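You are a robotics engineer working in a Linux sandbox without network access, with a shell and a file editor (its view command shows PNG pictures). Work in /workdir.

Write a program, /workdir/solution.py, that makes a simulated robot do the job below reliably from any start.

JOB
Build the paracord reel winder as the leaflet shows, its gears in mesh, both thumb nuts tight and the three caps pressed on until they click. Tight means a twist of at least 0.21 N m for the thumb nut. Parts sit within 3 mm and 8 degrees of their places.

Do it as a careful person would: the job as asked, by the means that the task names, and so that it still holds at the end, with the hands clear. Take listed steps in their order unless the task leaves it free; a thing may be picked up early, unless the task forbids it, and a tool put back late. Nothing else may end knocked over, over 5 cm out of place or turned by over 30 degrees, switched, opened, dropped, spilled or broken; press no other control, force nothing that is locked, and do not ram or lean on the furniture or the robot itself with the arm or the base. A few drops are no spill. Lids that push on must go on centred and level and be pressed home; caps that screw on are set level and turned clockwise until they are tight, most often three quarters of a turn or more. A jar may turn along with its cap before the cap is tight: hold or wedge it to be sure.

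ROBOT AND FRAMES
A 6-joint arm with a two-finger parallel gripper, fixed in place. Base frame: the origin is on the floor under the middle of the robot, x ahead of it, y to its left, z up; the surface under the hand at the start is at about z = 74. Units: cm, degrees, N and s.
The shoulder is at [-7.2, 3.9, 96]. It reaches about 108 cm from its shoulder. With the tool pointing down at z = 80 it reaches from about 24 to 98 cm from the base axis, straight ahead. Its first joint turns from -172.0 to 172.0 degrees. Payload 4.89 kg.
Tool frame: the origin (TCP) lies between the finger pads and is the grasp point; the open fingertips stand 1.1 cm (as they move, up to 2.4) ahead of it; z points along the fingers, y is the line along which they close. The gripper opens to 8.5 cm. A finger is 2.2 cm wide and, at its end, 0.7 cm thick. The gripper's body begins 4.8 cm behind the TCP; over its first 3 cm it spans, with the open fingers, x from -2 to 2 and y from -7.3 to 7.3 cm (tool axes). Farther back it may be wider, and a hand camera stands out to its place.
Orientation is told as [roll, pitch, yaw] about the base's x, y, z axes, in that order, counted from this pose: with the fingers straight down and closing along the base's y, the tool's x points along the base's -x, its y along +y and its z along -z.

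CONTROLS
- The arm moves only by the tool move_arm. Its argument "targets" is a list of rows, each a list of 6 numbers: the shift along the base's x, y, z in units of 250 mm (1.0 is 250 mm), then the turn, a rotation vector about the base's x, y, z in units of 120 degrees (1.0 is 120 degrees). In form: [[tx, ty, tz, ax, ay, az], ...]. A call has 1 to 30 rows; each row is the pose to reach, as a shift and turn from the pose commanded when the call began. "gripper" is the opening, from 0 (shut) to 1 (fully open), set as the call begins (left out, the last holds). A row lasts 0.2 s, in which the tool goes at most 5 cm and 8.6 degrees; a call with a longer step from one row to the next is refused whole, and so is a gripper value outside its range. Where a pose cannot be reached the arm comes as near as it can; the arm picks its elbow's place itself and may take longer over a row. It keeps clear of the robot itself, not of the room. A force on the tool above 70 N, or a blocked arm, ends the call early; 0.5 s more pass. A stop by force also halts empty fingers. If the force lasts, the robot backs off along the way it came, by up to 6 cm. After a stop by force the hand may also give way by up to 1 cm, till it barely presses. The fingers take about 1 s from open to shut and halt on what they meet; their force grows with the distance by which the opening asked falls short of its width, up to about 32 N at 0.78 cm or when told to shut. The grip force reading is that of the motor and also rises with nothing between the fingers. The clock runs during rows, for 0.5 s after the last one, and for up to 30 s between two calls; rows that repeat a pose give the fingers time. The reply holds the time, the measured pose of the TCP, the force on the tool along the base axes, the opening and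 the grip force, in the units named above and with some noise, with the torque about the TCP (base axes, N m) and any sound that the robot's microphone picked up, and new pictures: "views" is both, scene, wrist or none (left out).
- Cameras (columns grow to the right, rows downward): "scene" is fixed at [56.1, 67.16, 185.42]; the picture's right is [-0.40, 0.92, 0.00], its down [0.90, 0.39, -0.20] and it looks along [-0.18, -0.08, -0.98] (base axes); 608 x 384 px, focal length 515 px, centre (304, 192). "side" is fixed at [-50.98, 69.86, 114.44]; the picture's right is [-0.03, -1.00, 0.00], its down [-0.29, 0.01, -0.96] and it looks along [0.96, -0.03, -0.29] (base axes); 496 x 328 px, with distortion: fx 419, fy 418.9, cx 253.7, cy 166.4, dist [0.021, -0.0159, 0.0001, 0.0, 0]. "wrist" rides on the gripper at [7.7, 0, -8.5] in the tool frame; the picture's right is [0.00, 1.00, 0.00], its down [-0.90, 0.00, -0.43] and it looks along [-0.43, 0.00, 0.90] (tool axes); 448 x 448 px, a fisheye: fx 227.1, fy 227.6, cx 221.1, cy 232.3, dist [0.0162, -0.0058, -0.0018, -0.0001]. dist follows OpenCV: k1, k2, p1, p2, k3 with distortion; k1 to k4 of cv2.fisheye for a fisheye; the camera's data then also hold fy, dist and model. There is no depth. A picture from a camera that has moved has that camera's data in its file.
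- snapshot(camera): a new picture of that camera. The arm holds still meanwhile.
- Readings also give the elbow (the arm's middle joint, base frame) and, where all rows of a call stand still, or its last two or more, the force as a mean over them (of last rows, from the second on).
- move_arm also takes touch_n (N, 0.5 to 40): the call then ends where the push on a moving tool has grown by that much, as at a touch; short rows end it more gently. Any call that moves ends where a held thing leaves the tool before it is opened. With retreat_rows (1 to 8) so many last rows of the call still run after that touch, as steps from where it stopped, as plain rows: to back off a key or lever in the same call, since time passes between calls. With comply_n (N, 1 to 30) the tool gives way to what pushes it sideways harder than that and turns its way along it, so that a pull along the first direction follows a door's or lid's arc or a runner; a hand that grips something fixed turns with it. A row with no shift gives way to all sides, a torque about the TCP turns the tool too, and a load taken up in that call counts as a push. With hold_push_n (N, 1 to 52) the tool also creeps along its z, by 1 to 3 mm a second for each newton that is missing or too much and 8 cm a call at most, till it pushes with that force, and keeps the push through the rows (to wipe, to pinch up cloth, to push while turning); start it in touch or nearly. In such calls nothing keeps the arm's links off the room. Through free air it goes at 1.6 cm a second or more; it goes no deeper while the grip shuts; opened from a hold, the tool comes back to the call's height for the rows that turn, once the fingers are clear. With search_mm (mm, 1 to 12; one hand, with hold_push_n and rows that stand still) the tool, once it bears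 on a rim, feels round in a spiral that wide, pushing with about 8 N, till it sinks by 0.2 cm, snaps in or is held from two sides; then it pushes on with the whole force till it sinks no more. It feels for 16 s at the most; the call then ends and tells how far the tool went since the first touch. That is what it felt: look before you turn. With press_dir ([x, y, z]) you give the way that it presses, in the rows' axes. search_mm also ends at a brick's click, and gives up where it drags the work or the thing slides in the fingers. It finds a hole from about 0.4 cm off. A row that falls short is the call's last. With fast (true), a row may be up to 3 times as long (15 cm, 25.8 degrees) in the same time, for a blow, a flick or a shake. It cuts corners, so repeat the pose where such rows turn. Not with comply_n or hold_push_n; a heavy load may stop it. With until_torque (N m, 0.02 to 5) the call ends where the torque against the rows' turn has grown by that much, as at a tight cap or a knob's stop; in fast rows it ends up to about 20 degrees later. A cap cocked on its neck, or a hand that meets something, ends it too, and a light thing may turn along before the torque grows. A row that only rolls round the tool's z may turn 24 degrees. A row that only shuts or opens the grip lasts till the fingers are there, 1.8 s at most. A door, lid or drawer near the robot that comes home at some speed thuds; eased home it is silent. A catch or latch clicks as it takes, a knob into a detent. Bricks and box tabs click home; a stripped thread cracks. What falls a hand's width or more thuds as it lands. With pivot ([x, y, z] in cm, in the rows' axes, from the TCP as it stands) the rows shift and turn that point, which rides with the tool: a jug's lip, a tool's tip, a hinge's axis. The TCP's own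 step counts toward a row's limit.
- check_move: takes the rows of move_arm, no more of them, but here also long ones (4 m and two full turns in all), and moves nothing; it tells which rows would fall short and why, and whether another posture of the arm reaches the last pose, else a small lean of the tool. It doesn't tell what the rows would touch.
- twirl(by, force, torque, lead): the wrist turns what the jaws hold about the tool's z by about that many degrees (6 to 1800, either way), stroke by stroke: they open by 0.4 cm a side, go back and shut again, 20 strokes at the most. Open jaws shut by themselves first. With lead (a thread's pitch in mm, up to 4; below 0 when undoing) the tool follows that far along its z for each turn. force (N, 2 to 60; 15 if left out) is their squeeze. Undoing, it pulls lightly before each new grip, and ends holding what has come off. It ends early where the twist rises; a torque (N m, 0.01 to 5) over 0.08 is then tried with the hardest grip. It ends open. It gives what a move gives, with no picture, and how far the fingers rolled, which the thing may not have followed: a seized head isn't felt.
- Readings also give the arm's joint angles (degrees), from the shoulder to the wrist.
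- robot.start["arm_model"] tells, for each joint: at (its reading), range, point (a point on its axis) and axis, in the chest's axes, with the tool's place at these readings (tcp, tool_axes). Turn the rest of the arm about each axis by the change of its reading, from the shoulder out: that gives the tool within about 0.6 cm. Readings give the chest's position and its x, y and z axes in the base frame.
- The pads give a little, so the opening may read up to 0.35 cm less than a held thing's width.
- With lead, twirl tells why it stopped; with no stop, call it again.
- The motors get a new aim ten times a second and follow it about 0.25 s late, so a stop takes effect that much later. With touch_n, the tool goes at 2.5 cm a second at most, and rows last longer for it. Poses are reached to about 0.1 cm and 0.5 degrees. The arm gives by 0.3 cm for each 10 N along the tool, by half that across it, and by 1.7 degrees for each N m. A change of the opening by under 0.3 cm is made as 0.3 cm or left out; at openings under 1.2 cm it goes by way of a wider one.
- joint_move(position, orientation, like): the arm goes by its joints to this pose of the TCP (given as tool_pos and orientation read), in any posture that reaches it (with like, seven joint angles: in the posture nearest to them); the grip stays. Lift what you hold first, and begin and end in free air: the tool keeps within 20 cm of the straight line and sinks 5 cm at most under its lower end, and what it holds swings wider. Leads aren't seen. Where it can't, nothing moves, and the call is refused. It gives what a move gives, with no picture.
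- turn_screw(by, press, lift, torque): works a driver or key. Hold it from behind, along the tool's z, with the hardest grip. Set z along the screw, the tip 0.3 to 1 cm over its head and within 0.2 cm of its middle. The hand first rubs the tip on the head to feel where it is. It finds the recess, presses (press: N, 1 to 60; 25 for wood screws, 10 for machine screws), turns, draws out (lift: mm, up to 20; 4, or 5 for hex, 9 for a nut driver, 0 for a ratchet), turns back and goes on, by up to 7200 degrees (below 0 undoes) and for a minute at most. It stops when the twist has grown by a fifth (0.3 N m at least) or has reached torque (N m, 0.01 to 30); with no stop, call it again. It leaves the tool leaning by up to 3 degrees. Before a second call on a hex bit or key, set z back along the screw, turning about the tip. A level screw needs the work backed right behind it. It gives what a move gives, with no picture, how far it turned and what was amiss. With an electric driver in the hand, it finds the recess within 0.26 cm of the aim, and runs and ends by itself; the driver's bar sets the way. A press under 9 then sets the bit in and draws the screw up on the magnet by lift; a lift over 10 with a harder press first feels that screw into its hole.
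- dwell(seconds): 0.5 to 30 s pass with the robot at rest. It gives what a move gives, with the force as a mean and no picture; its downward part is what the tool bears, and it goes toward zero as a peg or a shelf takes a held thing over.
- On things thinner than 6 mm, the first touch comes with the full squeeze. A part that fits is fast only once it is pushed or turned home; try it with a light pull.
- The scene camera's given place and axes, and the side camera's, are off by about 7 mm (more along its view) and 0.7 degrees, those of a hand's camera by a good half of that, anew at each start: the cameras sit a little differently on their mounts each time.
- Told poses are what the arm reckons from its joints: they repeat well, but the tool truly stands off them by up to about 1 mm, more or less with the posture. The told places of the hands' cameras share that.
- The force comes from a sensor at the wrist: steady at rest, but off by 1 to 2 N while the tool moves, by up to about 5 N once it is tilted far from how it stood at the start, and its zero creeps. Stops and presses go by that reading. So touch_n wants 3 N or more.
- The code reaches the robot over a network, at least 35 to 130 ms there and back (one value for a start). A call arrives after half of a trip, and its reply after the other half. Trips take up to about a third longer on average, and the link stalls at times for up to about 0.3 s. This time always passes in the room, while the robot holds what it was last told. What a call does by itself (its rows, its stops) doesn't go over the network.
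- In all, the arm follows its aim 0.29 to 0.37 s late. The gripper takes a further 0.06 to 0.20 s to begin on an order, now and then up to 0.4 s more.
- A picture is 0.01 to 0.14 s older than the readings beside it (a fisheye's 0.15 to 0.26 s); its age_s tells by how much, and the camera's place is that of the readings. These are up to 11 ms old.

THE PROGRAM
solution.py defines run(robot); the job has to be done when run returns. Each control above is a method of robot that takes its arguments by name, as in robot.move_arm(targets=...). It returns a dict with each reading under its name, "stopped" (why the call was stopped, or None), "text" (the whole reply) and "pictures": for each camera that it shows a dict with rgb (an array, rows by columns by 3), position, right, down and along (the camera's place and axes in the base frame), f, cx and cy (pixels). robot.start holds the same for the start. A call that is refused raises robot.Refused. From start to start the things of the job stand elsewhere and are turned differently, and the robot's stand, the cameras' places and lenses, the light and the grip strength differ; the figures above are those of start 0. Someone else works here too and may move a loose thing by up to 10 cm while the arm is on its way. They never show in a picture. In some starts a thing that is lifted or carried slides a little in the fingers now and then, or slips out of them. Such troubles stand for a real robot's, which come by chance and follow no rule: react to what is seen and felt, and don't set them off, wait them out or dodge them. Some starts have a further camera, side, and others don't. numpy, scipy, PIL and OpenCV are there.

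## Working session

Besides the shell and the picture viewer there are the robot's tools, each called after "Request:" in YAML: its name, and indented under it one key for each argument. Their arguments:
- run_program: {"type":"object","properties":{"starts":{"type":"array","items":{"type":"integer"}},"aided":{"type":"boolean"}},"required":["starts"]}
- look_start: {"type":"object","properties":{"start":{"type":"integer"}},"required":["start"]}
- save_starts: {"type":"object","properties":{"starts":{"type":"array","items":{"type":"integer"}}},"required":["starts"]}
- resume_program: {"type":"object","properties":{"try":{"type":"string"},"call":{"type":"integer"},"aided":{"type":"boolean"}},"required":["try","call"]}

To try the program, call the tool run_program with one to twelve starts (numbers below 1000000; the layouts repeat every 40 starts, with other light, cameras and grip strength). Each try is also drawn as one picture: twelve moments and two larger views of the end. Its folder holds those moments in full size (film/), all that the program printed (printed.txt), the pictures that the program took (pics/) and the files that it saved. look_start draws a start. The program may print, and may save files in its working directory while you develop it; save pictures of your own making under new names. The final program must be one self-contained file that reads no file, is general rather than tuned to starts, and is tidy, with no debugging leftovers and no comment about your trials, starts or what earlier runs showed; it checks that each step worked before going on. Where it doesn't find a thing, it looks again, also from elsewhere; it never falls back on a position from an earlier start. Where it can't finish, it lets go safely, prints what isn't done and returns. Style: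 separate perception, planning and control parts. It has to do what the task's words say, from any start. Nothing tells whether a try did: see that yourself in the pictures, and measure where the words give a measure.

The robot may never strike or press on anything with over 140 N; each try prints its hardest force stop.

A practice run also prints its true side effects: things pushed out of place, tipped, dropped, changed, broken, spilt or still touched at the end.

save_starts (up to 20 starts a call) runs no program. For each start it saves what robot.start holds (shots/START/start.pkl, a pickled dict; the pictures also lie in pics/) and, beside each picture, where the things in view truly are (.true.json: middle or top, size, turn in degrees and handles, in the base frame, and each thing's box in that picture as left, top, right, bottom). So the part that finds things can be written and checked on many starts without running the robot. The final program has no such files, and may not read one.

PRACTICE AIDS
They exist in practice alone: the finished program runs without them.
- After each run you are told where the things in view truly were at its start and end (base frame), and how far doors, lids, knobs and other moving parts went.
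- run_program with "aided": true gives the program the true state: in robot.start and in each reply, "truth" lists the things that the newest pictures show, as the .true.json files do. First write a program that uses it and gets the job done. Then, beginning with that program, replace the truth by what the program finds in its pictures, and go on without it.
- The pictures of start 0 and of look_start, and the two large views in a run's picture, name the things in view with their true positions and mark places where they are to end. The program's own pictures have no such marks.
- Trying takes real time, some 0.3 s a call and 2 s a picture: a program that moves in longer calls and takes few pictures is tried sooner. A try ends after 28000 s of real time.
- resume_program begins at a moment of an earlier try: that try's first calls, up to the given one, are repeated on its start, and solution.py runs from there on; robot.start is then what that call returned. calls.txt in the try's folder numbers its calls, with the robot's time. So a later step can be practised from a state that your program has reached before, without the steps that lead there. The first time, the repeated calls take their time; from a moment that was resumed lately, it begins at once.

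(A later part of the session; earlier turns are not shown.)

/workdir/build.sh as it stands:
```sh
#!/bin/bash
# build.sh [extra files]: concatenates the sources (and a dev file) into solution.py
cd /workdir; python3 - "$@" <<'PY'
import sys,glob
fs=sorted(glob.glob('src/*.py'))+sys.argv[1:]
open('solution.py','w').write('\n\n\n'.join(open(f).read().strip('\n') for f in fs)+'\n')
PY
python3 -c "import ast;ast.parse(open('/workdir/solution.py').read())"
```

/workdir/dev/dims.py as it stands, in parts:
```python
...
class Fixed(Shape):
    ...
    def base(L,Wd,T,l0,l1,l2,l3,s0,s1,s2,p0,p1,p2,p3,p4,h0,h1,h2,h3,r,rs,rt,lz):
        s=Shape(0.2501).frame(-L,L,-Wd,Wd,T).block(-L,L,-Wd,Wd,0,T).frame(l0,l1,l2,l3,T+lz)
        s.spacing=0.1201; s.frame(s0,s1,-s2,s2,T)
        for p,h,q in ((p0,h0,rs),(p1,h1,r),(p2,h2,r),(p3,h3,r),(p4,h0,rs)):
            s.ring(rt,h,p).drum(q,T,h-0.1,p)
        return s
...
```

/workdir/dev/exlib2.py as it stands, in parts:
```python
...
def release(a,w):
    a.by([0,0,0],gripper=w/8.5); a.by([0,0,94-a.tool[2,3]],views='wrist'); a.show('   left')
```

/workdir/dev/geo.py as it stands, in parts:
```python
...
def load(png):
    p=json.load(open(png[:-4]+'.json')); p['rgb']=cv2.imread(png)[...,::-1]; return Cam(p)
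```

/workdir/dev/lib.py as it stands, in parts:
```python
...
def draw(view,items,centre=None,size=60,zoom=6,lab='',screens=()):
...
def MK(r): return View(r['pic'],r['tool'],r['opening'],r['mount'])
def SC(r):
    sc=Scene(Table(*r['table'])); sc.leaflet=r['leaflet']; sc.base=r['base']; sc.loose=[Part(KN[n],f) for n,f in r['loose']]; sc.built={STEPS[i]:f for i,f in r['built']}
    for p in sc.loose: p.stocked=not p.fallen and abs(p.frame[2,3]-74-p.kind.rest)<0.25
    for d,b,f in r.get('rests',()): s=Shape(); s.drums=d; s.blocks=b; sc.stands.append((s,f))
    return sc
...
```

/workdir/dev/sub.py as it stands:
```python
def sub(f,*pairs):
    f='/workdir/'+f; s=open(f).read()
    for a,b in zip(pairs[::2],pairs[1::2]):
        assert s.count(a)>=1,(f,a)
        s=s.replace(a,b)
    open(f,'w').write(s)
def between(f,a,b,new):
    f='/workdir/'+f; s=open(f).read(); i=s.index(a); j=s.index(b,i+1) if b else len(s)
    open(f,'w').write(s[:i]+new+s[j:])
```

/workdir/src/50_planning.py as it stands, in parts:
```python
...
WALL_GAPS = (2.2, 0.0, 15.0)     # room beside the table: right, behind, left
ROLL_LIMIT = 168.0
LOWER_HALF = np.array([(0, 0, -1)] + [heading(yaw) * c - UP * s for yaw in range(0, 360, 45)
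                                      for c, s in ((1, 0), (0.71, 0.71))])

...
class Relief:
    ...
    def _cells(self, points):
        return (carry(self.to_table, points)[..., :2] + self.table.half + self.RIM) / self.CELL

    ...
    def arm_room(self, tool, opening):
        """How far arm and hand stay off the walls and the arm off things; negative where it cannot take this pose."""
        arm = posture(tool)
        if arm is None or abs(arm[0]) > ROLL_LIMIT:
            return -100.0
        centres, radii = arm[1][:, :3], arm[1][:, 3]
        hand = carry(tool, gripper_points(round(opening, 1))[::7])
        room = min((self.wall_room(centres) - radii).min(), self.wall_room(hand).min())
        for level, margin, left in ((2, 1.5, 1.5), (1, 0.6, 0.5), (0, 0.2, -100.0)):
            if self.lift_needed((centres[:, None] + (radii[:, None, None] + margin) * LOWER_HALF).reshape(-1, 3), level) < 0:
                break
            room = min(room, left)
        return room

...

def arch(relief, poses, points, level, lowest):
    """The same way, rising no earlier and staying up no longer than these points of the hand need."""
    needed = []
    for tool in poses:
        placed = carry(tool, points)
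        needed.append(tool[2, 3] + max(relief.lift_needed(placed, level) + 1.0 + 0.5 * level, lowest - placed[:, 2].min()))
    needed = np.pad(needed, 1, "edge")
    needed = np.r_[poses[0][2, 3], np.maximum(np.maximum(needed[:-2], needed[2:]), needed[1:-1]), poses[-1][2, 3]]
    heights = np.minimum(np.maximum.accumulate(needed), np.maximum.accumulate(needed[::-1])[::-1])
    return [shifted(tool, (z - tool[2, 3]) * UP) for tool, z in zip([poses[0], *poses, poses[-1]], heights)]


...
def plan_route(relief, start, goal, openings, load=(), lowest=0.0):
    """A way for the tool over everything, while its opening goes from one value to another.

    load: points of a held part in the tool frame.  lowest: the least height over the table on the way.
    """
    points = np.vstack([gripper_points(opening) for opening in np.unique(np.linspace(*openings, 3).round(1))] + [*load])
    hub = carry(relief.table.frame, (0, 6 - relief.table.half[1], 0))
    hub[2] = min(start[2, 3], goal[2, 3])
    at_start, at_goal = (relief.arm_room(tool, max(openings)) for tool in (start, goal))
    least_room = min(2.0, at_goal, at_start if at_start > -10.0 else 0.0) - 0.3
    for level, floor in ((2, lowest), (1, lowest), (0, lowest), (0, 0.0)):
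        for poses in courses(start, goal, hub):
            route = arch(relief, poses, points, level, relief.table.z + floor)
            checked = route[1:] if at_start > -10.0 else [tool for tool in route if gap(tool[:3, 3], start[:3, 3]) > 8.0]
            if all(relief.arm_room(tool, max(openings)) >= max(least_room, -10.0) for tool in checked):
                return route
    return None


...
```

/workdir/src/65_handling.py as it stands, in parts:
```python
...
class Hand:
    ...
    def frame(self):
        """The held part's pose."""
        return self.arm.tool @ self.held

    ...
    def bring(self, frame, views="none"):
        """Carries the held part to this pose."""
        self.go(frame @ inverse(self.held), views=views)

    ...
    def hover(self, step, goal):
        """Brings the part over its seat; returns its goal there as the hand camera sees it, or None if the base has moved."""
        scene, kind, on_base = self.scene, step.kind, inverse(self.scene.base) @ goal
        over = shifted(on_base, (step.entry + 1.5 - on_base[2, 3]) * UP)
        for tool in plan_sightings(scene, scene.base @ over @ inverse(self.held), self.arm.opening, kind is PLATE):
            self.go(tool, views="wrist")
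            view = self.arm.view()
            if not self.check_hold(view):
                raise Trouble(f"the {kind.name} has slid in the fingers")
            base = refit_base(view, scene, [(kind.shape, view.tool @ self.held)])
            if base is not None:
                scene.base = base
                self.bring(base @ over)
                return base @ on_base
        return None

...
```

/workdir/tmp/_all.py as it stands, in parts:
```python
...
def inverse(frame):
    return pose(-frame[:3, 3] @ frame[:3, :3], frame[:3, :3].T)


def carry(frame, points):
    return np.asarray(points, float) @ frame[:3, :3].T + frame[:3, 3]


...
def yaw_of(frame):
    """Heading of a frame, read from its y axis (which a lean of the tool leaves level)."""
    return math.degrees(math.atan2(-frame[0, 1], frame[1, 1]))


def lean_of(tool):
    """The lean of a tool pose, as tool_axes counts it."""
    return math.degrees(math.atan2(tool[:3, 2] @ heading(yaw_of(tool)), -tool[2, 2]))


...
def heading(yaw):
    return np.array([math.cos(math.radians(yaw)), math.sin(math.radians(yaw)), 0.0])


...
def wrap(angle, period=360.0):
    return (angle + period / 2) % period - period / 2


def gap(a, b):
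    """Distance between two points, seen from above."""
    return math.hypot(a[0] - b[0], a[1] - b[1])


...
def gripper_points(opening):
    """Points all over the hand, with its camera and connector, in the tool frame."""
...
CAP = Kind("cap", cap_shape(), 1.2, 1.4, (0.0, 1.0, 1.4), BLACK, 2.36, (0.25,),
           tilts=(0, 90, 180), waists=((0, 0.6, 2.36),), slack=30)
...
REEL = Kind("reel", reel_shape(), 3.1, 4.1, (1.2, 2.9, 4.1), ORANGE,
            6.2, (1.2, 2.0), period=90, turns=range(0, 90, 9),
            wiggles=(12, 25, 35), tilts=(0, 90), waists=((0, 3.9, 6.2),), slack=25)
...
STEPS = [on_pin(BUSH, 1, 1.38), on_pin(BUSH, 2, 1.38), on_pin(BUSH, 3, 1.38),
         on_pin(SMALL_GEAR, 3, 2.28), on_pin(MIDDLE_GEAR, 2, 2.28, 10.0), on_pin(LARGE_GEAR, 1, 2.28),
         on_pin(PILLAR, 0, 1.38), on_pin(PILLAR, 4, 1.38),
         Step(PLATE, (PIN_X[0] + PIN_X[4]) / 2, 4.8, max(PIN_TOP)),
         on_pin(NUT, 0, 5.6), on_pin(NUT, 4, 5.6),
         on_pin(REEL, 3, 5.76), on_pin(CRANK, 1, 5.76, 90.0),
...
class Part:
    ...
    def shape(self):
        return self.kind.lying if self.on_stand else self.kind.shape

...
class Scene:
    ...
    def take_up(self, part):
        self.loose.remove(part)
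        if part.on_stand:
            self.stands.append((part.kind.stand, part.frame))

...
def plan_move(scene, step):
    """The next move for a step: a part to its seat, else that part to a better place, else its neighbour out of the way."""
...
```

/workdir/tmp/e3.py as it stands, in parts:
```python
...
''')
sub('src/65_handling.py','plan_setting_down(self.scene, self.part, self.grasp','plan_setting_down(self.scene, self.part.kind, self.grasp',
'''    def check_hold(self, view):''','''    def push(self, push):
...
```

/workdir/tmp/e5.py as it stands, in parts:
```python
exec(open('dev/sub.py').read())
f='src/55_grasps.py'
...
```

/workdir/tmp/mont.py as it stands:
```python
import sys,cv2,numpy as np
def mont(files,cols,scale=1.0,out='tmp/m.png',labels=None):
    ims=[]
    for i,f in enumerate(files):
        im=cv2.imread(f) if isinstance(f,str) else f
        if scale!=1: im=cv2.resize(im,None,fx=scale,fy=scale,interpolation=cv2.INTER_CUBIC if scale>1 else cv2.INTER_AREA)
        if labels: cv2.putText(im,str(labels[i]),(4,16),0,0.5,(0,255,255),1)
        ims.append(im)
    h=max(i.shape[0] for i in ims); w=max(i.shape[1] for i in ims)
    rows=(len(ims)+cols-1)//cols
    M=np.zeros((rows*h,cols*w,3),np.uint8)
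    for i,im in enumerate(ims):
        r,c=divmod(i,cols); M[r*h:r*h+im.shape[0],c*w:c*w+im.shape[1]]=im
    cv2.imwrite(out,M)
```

```bash
cd /workdir && sed -n '/complete (cap@-7.4)/,/complete (cap@-1.6/p' runs/046_start140/log.txt | cut -c1-200 | head -9; cat > tmp/k1.py <<'EOF'
exec(open('dev/lib.py').read())
R=[r for r in pickle.load(open('runs/046_start140/rec.pkl','rb')) if 360<r['n']<383]
ims=[]
for r in R:
    print(r['n'],r['caller'],r['tool'][:3,3],yaw_of(r['tool']),r['opening'])
    v=MK(r); sc=SC(r)
    if r['caller'] in('hover','take'):
        it=[(CAP.shape,v.tool@r['held'])]+[(REEL.shape,sc.base@STEPS[11].seat)]*(r['caller']=='hover')
        ims.append(draw(v,it,(v.tool@r['held'])[:3,3],size=80,zoom=3.5,lab=str(r['n'])))
        print('  foot',carry(inverse(sc.base),(v.tool@r['held'])[:3,3]), 'yaw rel',wrap(yaw_of(v.tool)-yaw_of(sc.base)))
cv2.imwrite('tmp/k1.png',np.hstack(ims))
EOF
OMP_NUM_THREADS=1 python3 tmp/k1.py
```

```text
   complete (cap@-7.4) -> None t915 #361 F-0.1 w3.40  (30s)
   plan_move  -> (cap[53.72 21.8  74.03]/0.0,G[c0.0 lean0 yaw110 o4.4],R[c2.7 [43.8  53.4  80.04]/-0.3],True)  
   aim_at  -> True t922 #363 F0.0 w4.40  
   fit_held  -> [-0.02  0.    2.61]/109.9  
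   take  -> None t930 #367 F-1.0 w2.36  foot[ 29.09 -12.51   2.01] 
   fit_held  -> [-0.08 -0.01  2.61]/109.9  
   refit_base  -> [44.81 52.16 74.03]/-50.2  
   hover  -> [43.79 53.38 80.04]/-0.2 t938 #369 F0.0 w2.36  foot[-1.64  0.14  9.31] 
   sink (3.17,10.00,0.20) -> False t941 #371 F-14.0 w2.36 S foot[-1.73  0.38  9.3 ] 
363 aim_at [53.7  21.8  83.52] 109.99965093450405 4.4
366 take [53.76 21.8  76.64] 109.90104719701944 2.36
  foot [ 29.072 -12.511   0.   ] yaw rel 160.15961172969003
368 hover [43.78 53.35 85.  ] 109.90069813311854 2.36
  foot [-1.569 -0.039  8.36 ] yaw rel 160.15926266578913
```

View /workdir/tmp/k1.png

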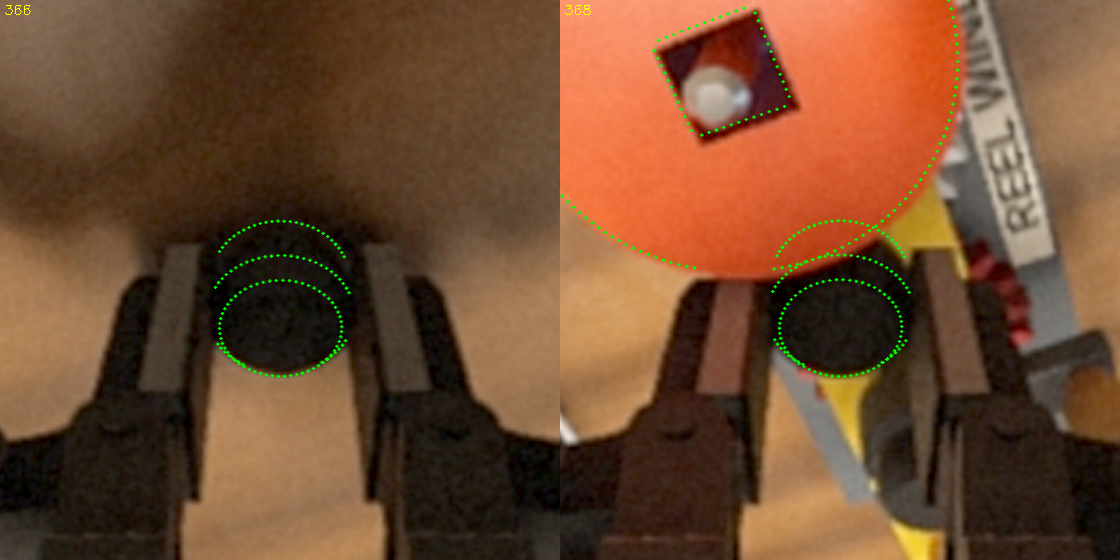

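```bash
cd /workdir && grep -n "heights(\|lift_needed(\|\.maps\|MARGINS" src/*.py dev/*.py | cut -c1-190
```

```text
src/50_planning.py:42:    CELL, MARGINS, RIM = 0.2, (0.25, 0.6, 1.3), 4.0
src/50_planning.py:61:        self.maps = [cv2.dilate(heights, cv2.getStructuringElement(cv2.MORPH_ELLIPSE, (2 * round(margin / self.CELL) + 1,) * 2))
src/50_planning.py:62:                     for margin in self.MARGINS]
src/50_planning.py:67:    def heights(self, points, level):
src/50_planning.py:69:        inside = (columns >= 0) & (rows >= 0) & (columns < self.maps[0].shape[1]) & (rows < self.maps[0].shape[0])
src/50_planning.py:71:        heights[inside] = self.maps[level][rows[inside], columns[inside]]
src/50_planning.py:88:            if self.lift_needed((centres[:, None] + (radii[:, None, None] + margin) * LOWER_HALF).reshape(-1, 3), level) < 0:
src/50_planning.py:93:    def lift_needed(self, points, level):
src/50_planning.py:95:        return (self.heights(points, level) - points[:, 2]).max()
src/50_planning.py:100:        if self.lift_needed(points, 0) > -0.1:
src/50_planning.py:105:        close = [cost for level, cost in ((1, 2.0), (2, 0.7)) if self.lift_needed(points, level) > -0.1]
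src/50_planning.py:133:        needed.append(tool[2, 3] + max(relief.lift_needed(placed, level) + 1.0 + 0.5 * level, lowest - placed[:, 2].min()))
src/55_grasps.py:155:    taken = taken[relief.heights(taken, 1) > scene.table.z + 0.1]
src/55_grasps.py:195:            if kind is not PLATE or relief.heights(carry(goal, kind.shape.edges[::4, :3]), 2).max() < spot[2] + 0.1:
src/55_grasps.py:218:    inset, overlap = min(3.0, relief.table.inset(body).min()), max(0.3, relief.lift_needed(body, 0) + 0.05)
src/55_grasps.py:222:            if relief.lift_needed(body + way, 0) > overlap or relief.table.inset(body + way).min() < inset:
src/55_grasps.py:306:    places[:, 2] = relief.heights(places, 0)
src/55_grasps.py:307:    around = np.array([relief.heights(places + 1.8 * heading(yaw), 0) for yaw in range(0, 360, 30)])
dev/drops.py:25:            h=relief.heights(pts,0)
```

```bash
cd /workdir && python3 - <<'EOF'
exec(open('dev/sub.py').read())
sub('src/50_planning.py',
'ROLL_LIMIT = 168.0\n','ROLL_LIMIT = 168.0\nBARE, SLIM, FAIR, AMPLE = 0.2, 0.4, 0.6, 1.2     # margins round things\n',
'    CELL, MARGINS, RIM = 0.2, (0.25, 0.6, 1.3), 4.0','    CELL, RIM = 0.2, 4.0',
'''        self.maps = [cv2.dilate(heights, cv2.getStructuringElement(cv2.MORPH_ELLIPSE, (2 * round(margin / self.CELL) + 1,) * 2))
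                     for margin in self.MARGINS]''',
'''        self.maps = {margin: cv2.dilate(heights, cv2.getStructuringElement(cv2.MORPH_ELLIPSE, (2 * round(margin / self.CELL) + 1,) * 2))
                     for margin in (BARE, SLIM, FAIR, AMPLE)}''',
'''    def heights(self, points, level):
        columns, rows = np.round(self._cells(points)).astype(int).T
        inside = (columns >= 0) & (rows >= 0) & (columns < self.maps[0].shape[1]) & (rows < self.maps[0].shape[0])
        heights = np.full(len(points), self.table.z)
        heights[inside] = self.maps[level][rows[inside], columns[inside]]''',
'''    def heights(self, points, margin):
        (columns, rows), widened = np.round(self._cells(points)).astype(int).T, self.maps[margin]
        inside = (columns >= 0) & (rows >= 0) & (columns < widened.shape[1]) & (rows < widened.shape[0])
        heights = np.full(len(points), self.table.z)
        heights[inside] = widened[rows[inside], columns[inside]]''',
'''        for level, margin, left in ((2, 1.5, 1.5), (1, 0.6, 0.5), (0, 0.2, -100.0)):
            if self.lift_needed((centres[:, None] + (radii[:, None, None] + margin) * LOWER_HALF).reshape(-1, 3), level) < 0:''',
'''        for margin, swell, left in ((AMPLE, 1.5, 1.5), (FAIR, 0.6, 0.5), (BARE, 0.2, -100.0)):
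            if self.lift_needed((centres[:, None] + (radii[:, None, None] + swell) * LOWER_HALF).reshape(-1, 3), margin) < 0:''',
'def lift_needed(self, points, level):','def lift_needed(self, points, margin):',
'(self.heights(points, level) - points','(self.heights(points, margin) - points',
'self.lift_needed(points, 0) > -0.1','self.lift_needed(points, BARE) > -0.1',
'for level, cost in ((1, 2.0), (2, 0.7)) if self.lift_needed(points, level) > -0.1','for margin, cost in ((SLIM, 1.5), (FAIR, 2.0), (AMPLE, 0.7)) if self.lift_needed(points, margin) > -0.1',
'def arch(relief, poses, points, level, lowest):','def arch(relief, poses, points, margin, lowest):',
'relief.lift_needed(placed, level) + 1.0 + 0.5 * level','relief.lift_needed(placed, margin) + 0.8 + margin',
'for level, floor in ((2, lowest), (1, lowest), (0, lowest), (0, 0.0)):','for margin, floor in ((AMPLE, lowest), (FAIR, lowest), (BARE, lowest), (BARE, 0.0)):',
'arch(relief, poses, points, level, relief','arch(relief, poses, points, margin, relief')
sub('src/55_grasps.py','relief.heights(taken, 1)','relief.heights(taken, FAIR)','[::4, :3]), 2).max()','[::4, :3]), AMPLE).max()',
'lift_needed(body, 0)','lift_needed(body, BARE)','lift_needed(body + way, 0)','lift_needed(body + way, BARE)',
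'heights(places, 0)','heights(places, BARE)','heading(yaw), 0) for','heading(yaw), BARE) for')
sub('dev/drops.py','relief.heights(pts,0)','relief.heights(pts,BARE)')
sub('src/65_handling.py','''                scene.base = base
                self.bring(base @ over)
''','''                scene.base = base
                if gap(self.frame[:3, 3], (base @ over)[:3, 3]) > 1.0:
                    self.bring(base @ over)
''')
EOF
grep -n "level" src/5*.py | cut -c1-120; cat dev/feas.py
```

```text
src/55_grasps.py:63:    """The ways to take a fallen part with the fingers closing level: across its axis, or from end t
src/55_grasps.py:134:    Of the parts that do not stand level only the cord guide goes there at once: it cannot be stood
import sys,time; sys.path.insert(0,'/workdir/dev')
from lib import *
from col import truth
def layout(i):
    T=truth(i); f=f'/workdir/tmp/lay{i}.pkl'
    b=[t for t in T if t['name']=='winder base'][0]; B=upright(*b['centre'][:2],74,b['yaw']); loose=[true_part(t) for t in T if t['name']!='winder base']
    if not os.path.exists(f):
        sv=V(f'/workdir/shots/{i}/pics/000_scene.png'); all_=Shape()
        for sh,fr in [(BASE.shape,B)]+[(p.kind.shape,p.frame) for p in loose]:
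            e=edges_in_view(sh,fr,sv); all_._add(carry(fr,e[:,:3]),e[:,3:6]@fr[:3,:3].T,1.0)
        def place(v,view): view.remount(v); return np.eye(4)
        v,sup=align(all_,[sv],place,(1,1,1,1,1,1),reaches=(14,12,9,7,5,4,3,2,1.5)); sv.remount(v)
        table=find_table([sv],sv.on_level(sv.centre,74))
        L=refine_leaflet(find_leaflet([sv],table),[sv]); print(i,round(sup,2),table.half,carry(inverse(table.frame),L[:3,3])[:2])
        pickle.dump((table.frame,L),open(f,'wb'))
    fr,L=pickle.load(open(f,'rb'))
    sc=Scene(Table(fr,np.array([45.8,28.75]))); sc.leaflet=L; sc.base=B; sc.loose=loose
    return sc
if __name__=='__main__':
  for i in map(int,sys.argv[1:]):
    sc=layout(i); out=[]; t0=time.time()
    if sc.leaflet is None: print(i,'no leaflet'); continue
    for st in STEPS:
        if st.kind is NUT:
            g=plan_twirl(sc,st); out+=['tw:NONE']*(g is None); sc.built[st]=st.seat; continue
        c=[(plan_fitting(sc,p,st),p) for p in sc.loose if p.kind is st.kind]
        ok=[x for x in c if x[0]]
        if not ok:
            p=c[0][1] if c else None; g=plan_staging(sc,p) if c else None
            if g:
                p.frame=g[1].frame; t=plan_fitting(sc,p,st); out.append(st.kind.name+':staged %.0f/%.1f'%(lean_of(g[0].tool),g[0].cost)+('' if t else ' NONE'))
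            else: out.append(st.kind.name+':NONE'+('' if c else '?'))
        else:
            (t,r),p=min(ok,key=lambda x:x[0][0].cost+x[0][1].cost)
            if t.cost+r.cost>6.5 or abs(lean_of(t.tool))>30: out.append('%s:%.0f/%.1f'%(st.kind.name,lean_of(t.tool),t.cost+r.cost))
        if p: sc.loose.remove(p)
        sc.built[st]=st.seat
    print(i,'%.0fs'%(time.time()-t0),' '.join(out),flush=True)
```

```bash
cd /workdir && cat > tmp/pp2.py <<'EOF'
exec(open('dev/lib.py').read())
for n in range(int(sys.argv[1]),40,2):
    r=pickle.load(open(f'tmp/platescene{n}.pkl','rb')); sc=SC(r)
    out=[]
    for i in range(8,17):
        st=STEPS[i]
        if not any(p.kind is st.kind for p in sc.loose): out.append('-'); sc.built[st]=st.seat; continue
        m=plan_move(sc,st)
        if m is None or isinstance(m,Push): out.append(st.kind.name+'NONE'); sc.built[st]=st.seat; continue
        if not m.to_seat: out.append(st.kind.name+'STAGE')
        if i==14:
            tool=m.release.frame@inverse(inverse(m.grasp.tool)@m.part.frame)
            pts=carry(inverse(sc.base@STEPS[11].seat)@tool,gripper_points(2.4)); pts=pts[pts[:,2]<4.2]
            out.append('mid: yaw%.0f lean%.0f c%.1f clear%.2f'%(wrap(yaw_of(tool)-yaw_of(sc.base)),lean_of(tool),m.release.cost,np.hypot(pts[:,0],pts[:,1]).min()-3.1))
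        sc.take_up(m.part); sc.built[st]=st.seat
    print(n,' '.join(out),flush=True)
EOF
(OMP_NUM_THREADS=1 python3 tmp/pp2.py 0 > tmp/o0.txt 2>&1 & OMP_NUM_THREADS=1 python3 tmp/pp2.py 1 > tmp/o1.txt 2>&1; wait); sort -n tmp/o0.txt tmp/o1.txt
```

```text
0 - mid: yaw-180 lean0 c2.7 clear0.56
1 - mid: yaw-180 lean0 c0.7 clear0.56
2 - mid: yaw-180 lean0 c0.7 clear0.56
3 - mid: yaw-0 lean0 c0.7 clear0.56
4 - mid: yaw-180 lean-10 c2.7 clear0.33
5 - mid: yaw0 lean40 c2.8 clear0.30
6 - mid: yaw-0 lean0 c0.7 clear0.56
7 - mid: yaw-180 lean-20 c4.2 clear0.14
8 - mid: yaw-180 lean0 c0.7 clear0.56
9 - mid: yaw-180 lean0 c2.7 clear0.56
10 - mid: yaw-180 lean0 c2.7 clear0.56
11 - mid: yaw-180 lean0 c2.8 clear0.56
12 - mid: yaw-180 lean-30 c4.3 clear0.13
13 - mid: yaw-180 lean0 c0.7 clear0.56
14 - mid: yaw180 lean0 c2.7 clear0.56
15 - mid: yaw-180 lean-10 c4.2 clear0.33
16 - mid: yaw-180 lean0 c0.7 clear0.56 capSTAGE -
17 - mid: yaw-180 lean0 c2.7 clear0.56
18 - mid: yaw-180 lean0 c0.7 clear0.56
19 - mid: yaw-180 lean0 c2.7 clear0.56
20 - mid: yaw-180 lean0 c0.7 clear0.56
21 - mid: yaw-180 lean0 c0.7 clear0.56
22 - mid: yaw-180 lean0 c0.7 clear0.56
23 - mid: yaw0 lean20 c4.2 clear0.14
24 - mid: yaw-180 lean0 c2.7 clear0.56
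25 - mid: yaw-180 lean0 c0.7 clear0.56
26 - mid: yaw-180 lean-10 c2.7 clear0.33
27 - mid: yaw-180 lean0 c0.7 clear0.56
28 - mid: yaw-0 lean20 c4.2 clear0.14
29 - mid: yaw-180 lean0 c2.7 clear0.56
30 - mid: yaw-180 lean0 c0.7 clear0.56
31 - mid: yaw-180 lean0 c0.7 clear0.56
32 - mid: yaw0 lean0 c0.7 clear0.56
33 - mid: yaw-180 lean0 c0.7 clear0.56
34 - mid: yaw-170 lean-10 c4.2 clear0.07
35 - mid: yaw0 lean0 c2.8 clear0.56
36 - mid: yaw-180 lean0 c0.7 clear0.56
37 - mid: yaw-180 lean0 c2.7 clear0.56
38 - mid: yaw-180 lean0 c0.7 clear0.56
39 - mid: yaw0 lean0 c2.8 clear0.56
```

```bash
cd /workdir && cp -r src bak/src_047 && ./build.sh dev/dbg.py
```

```text
(no output)
```

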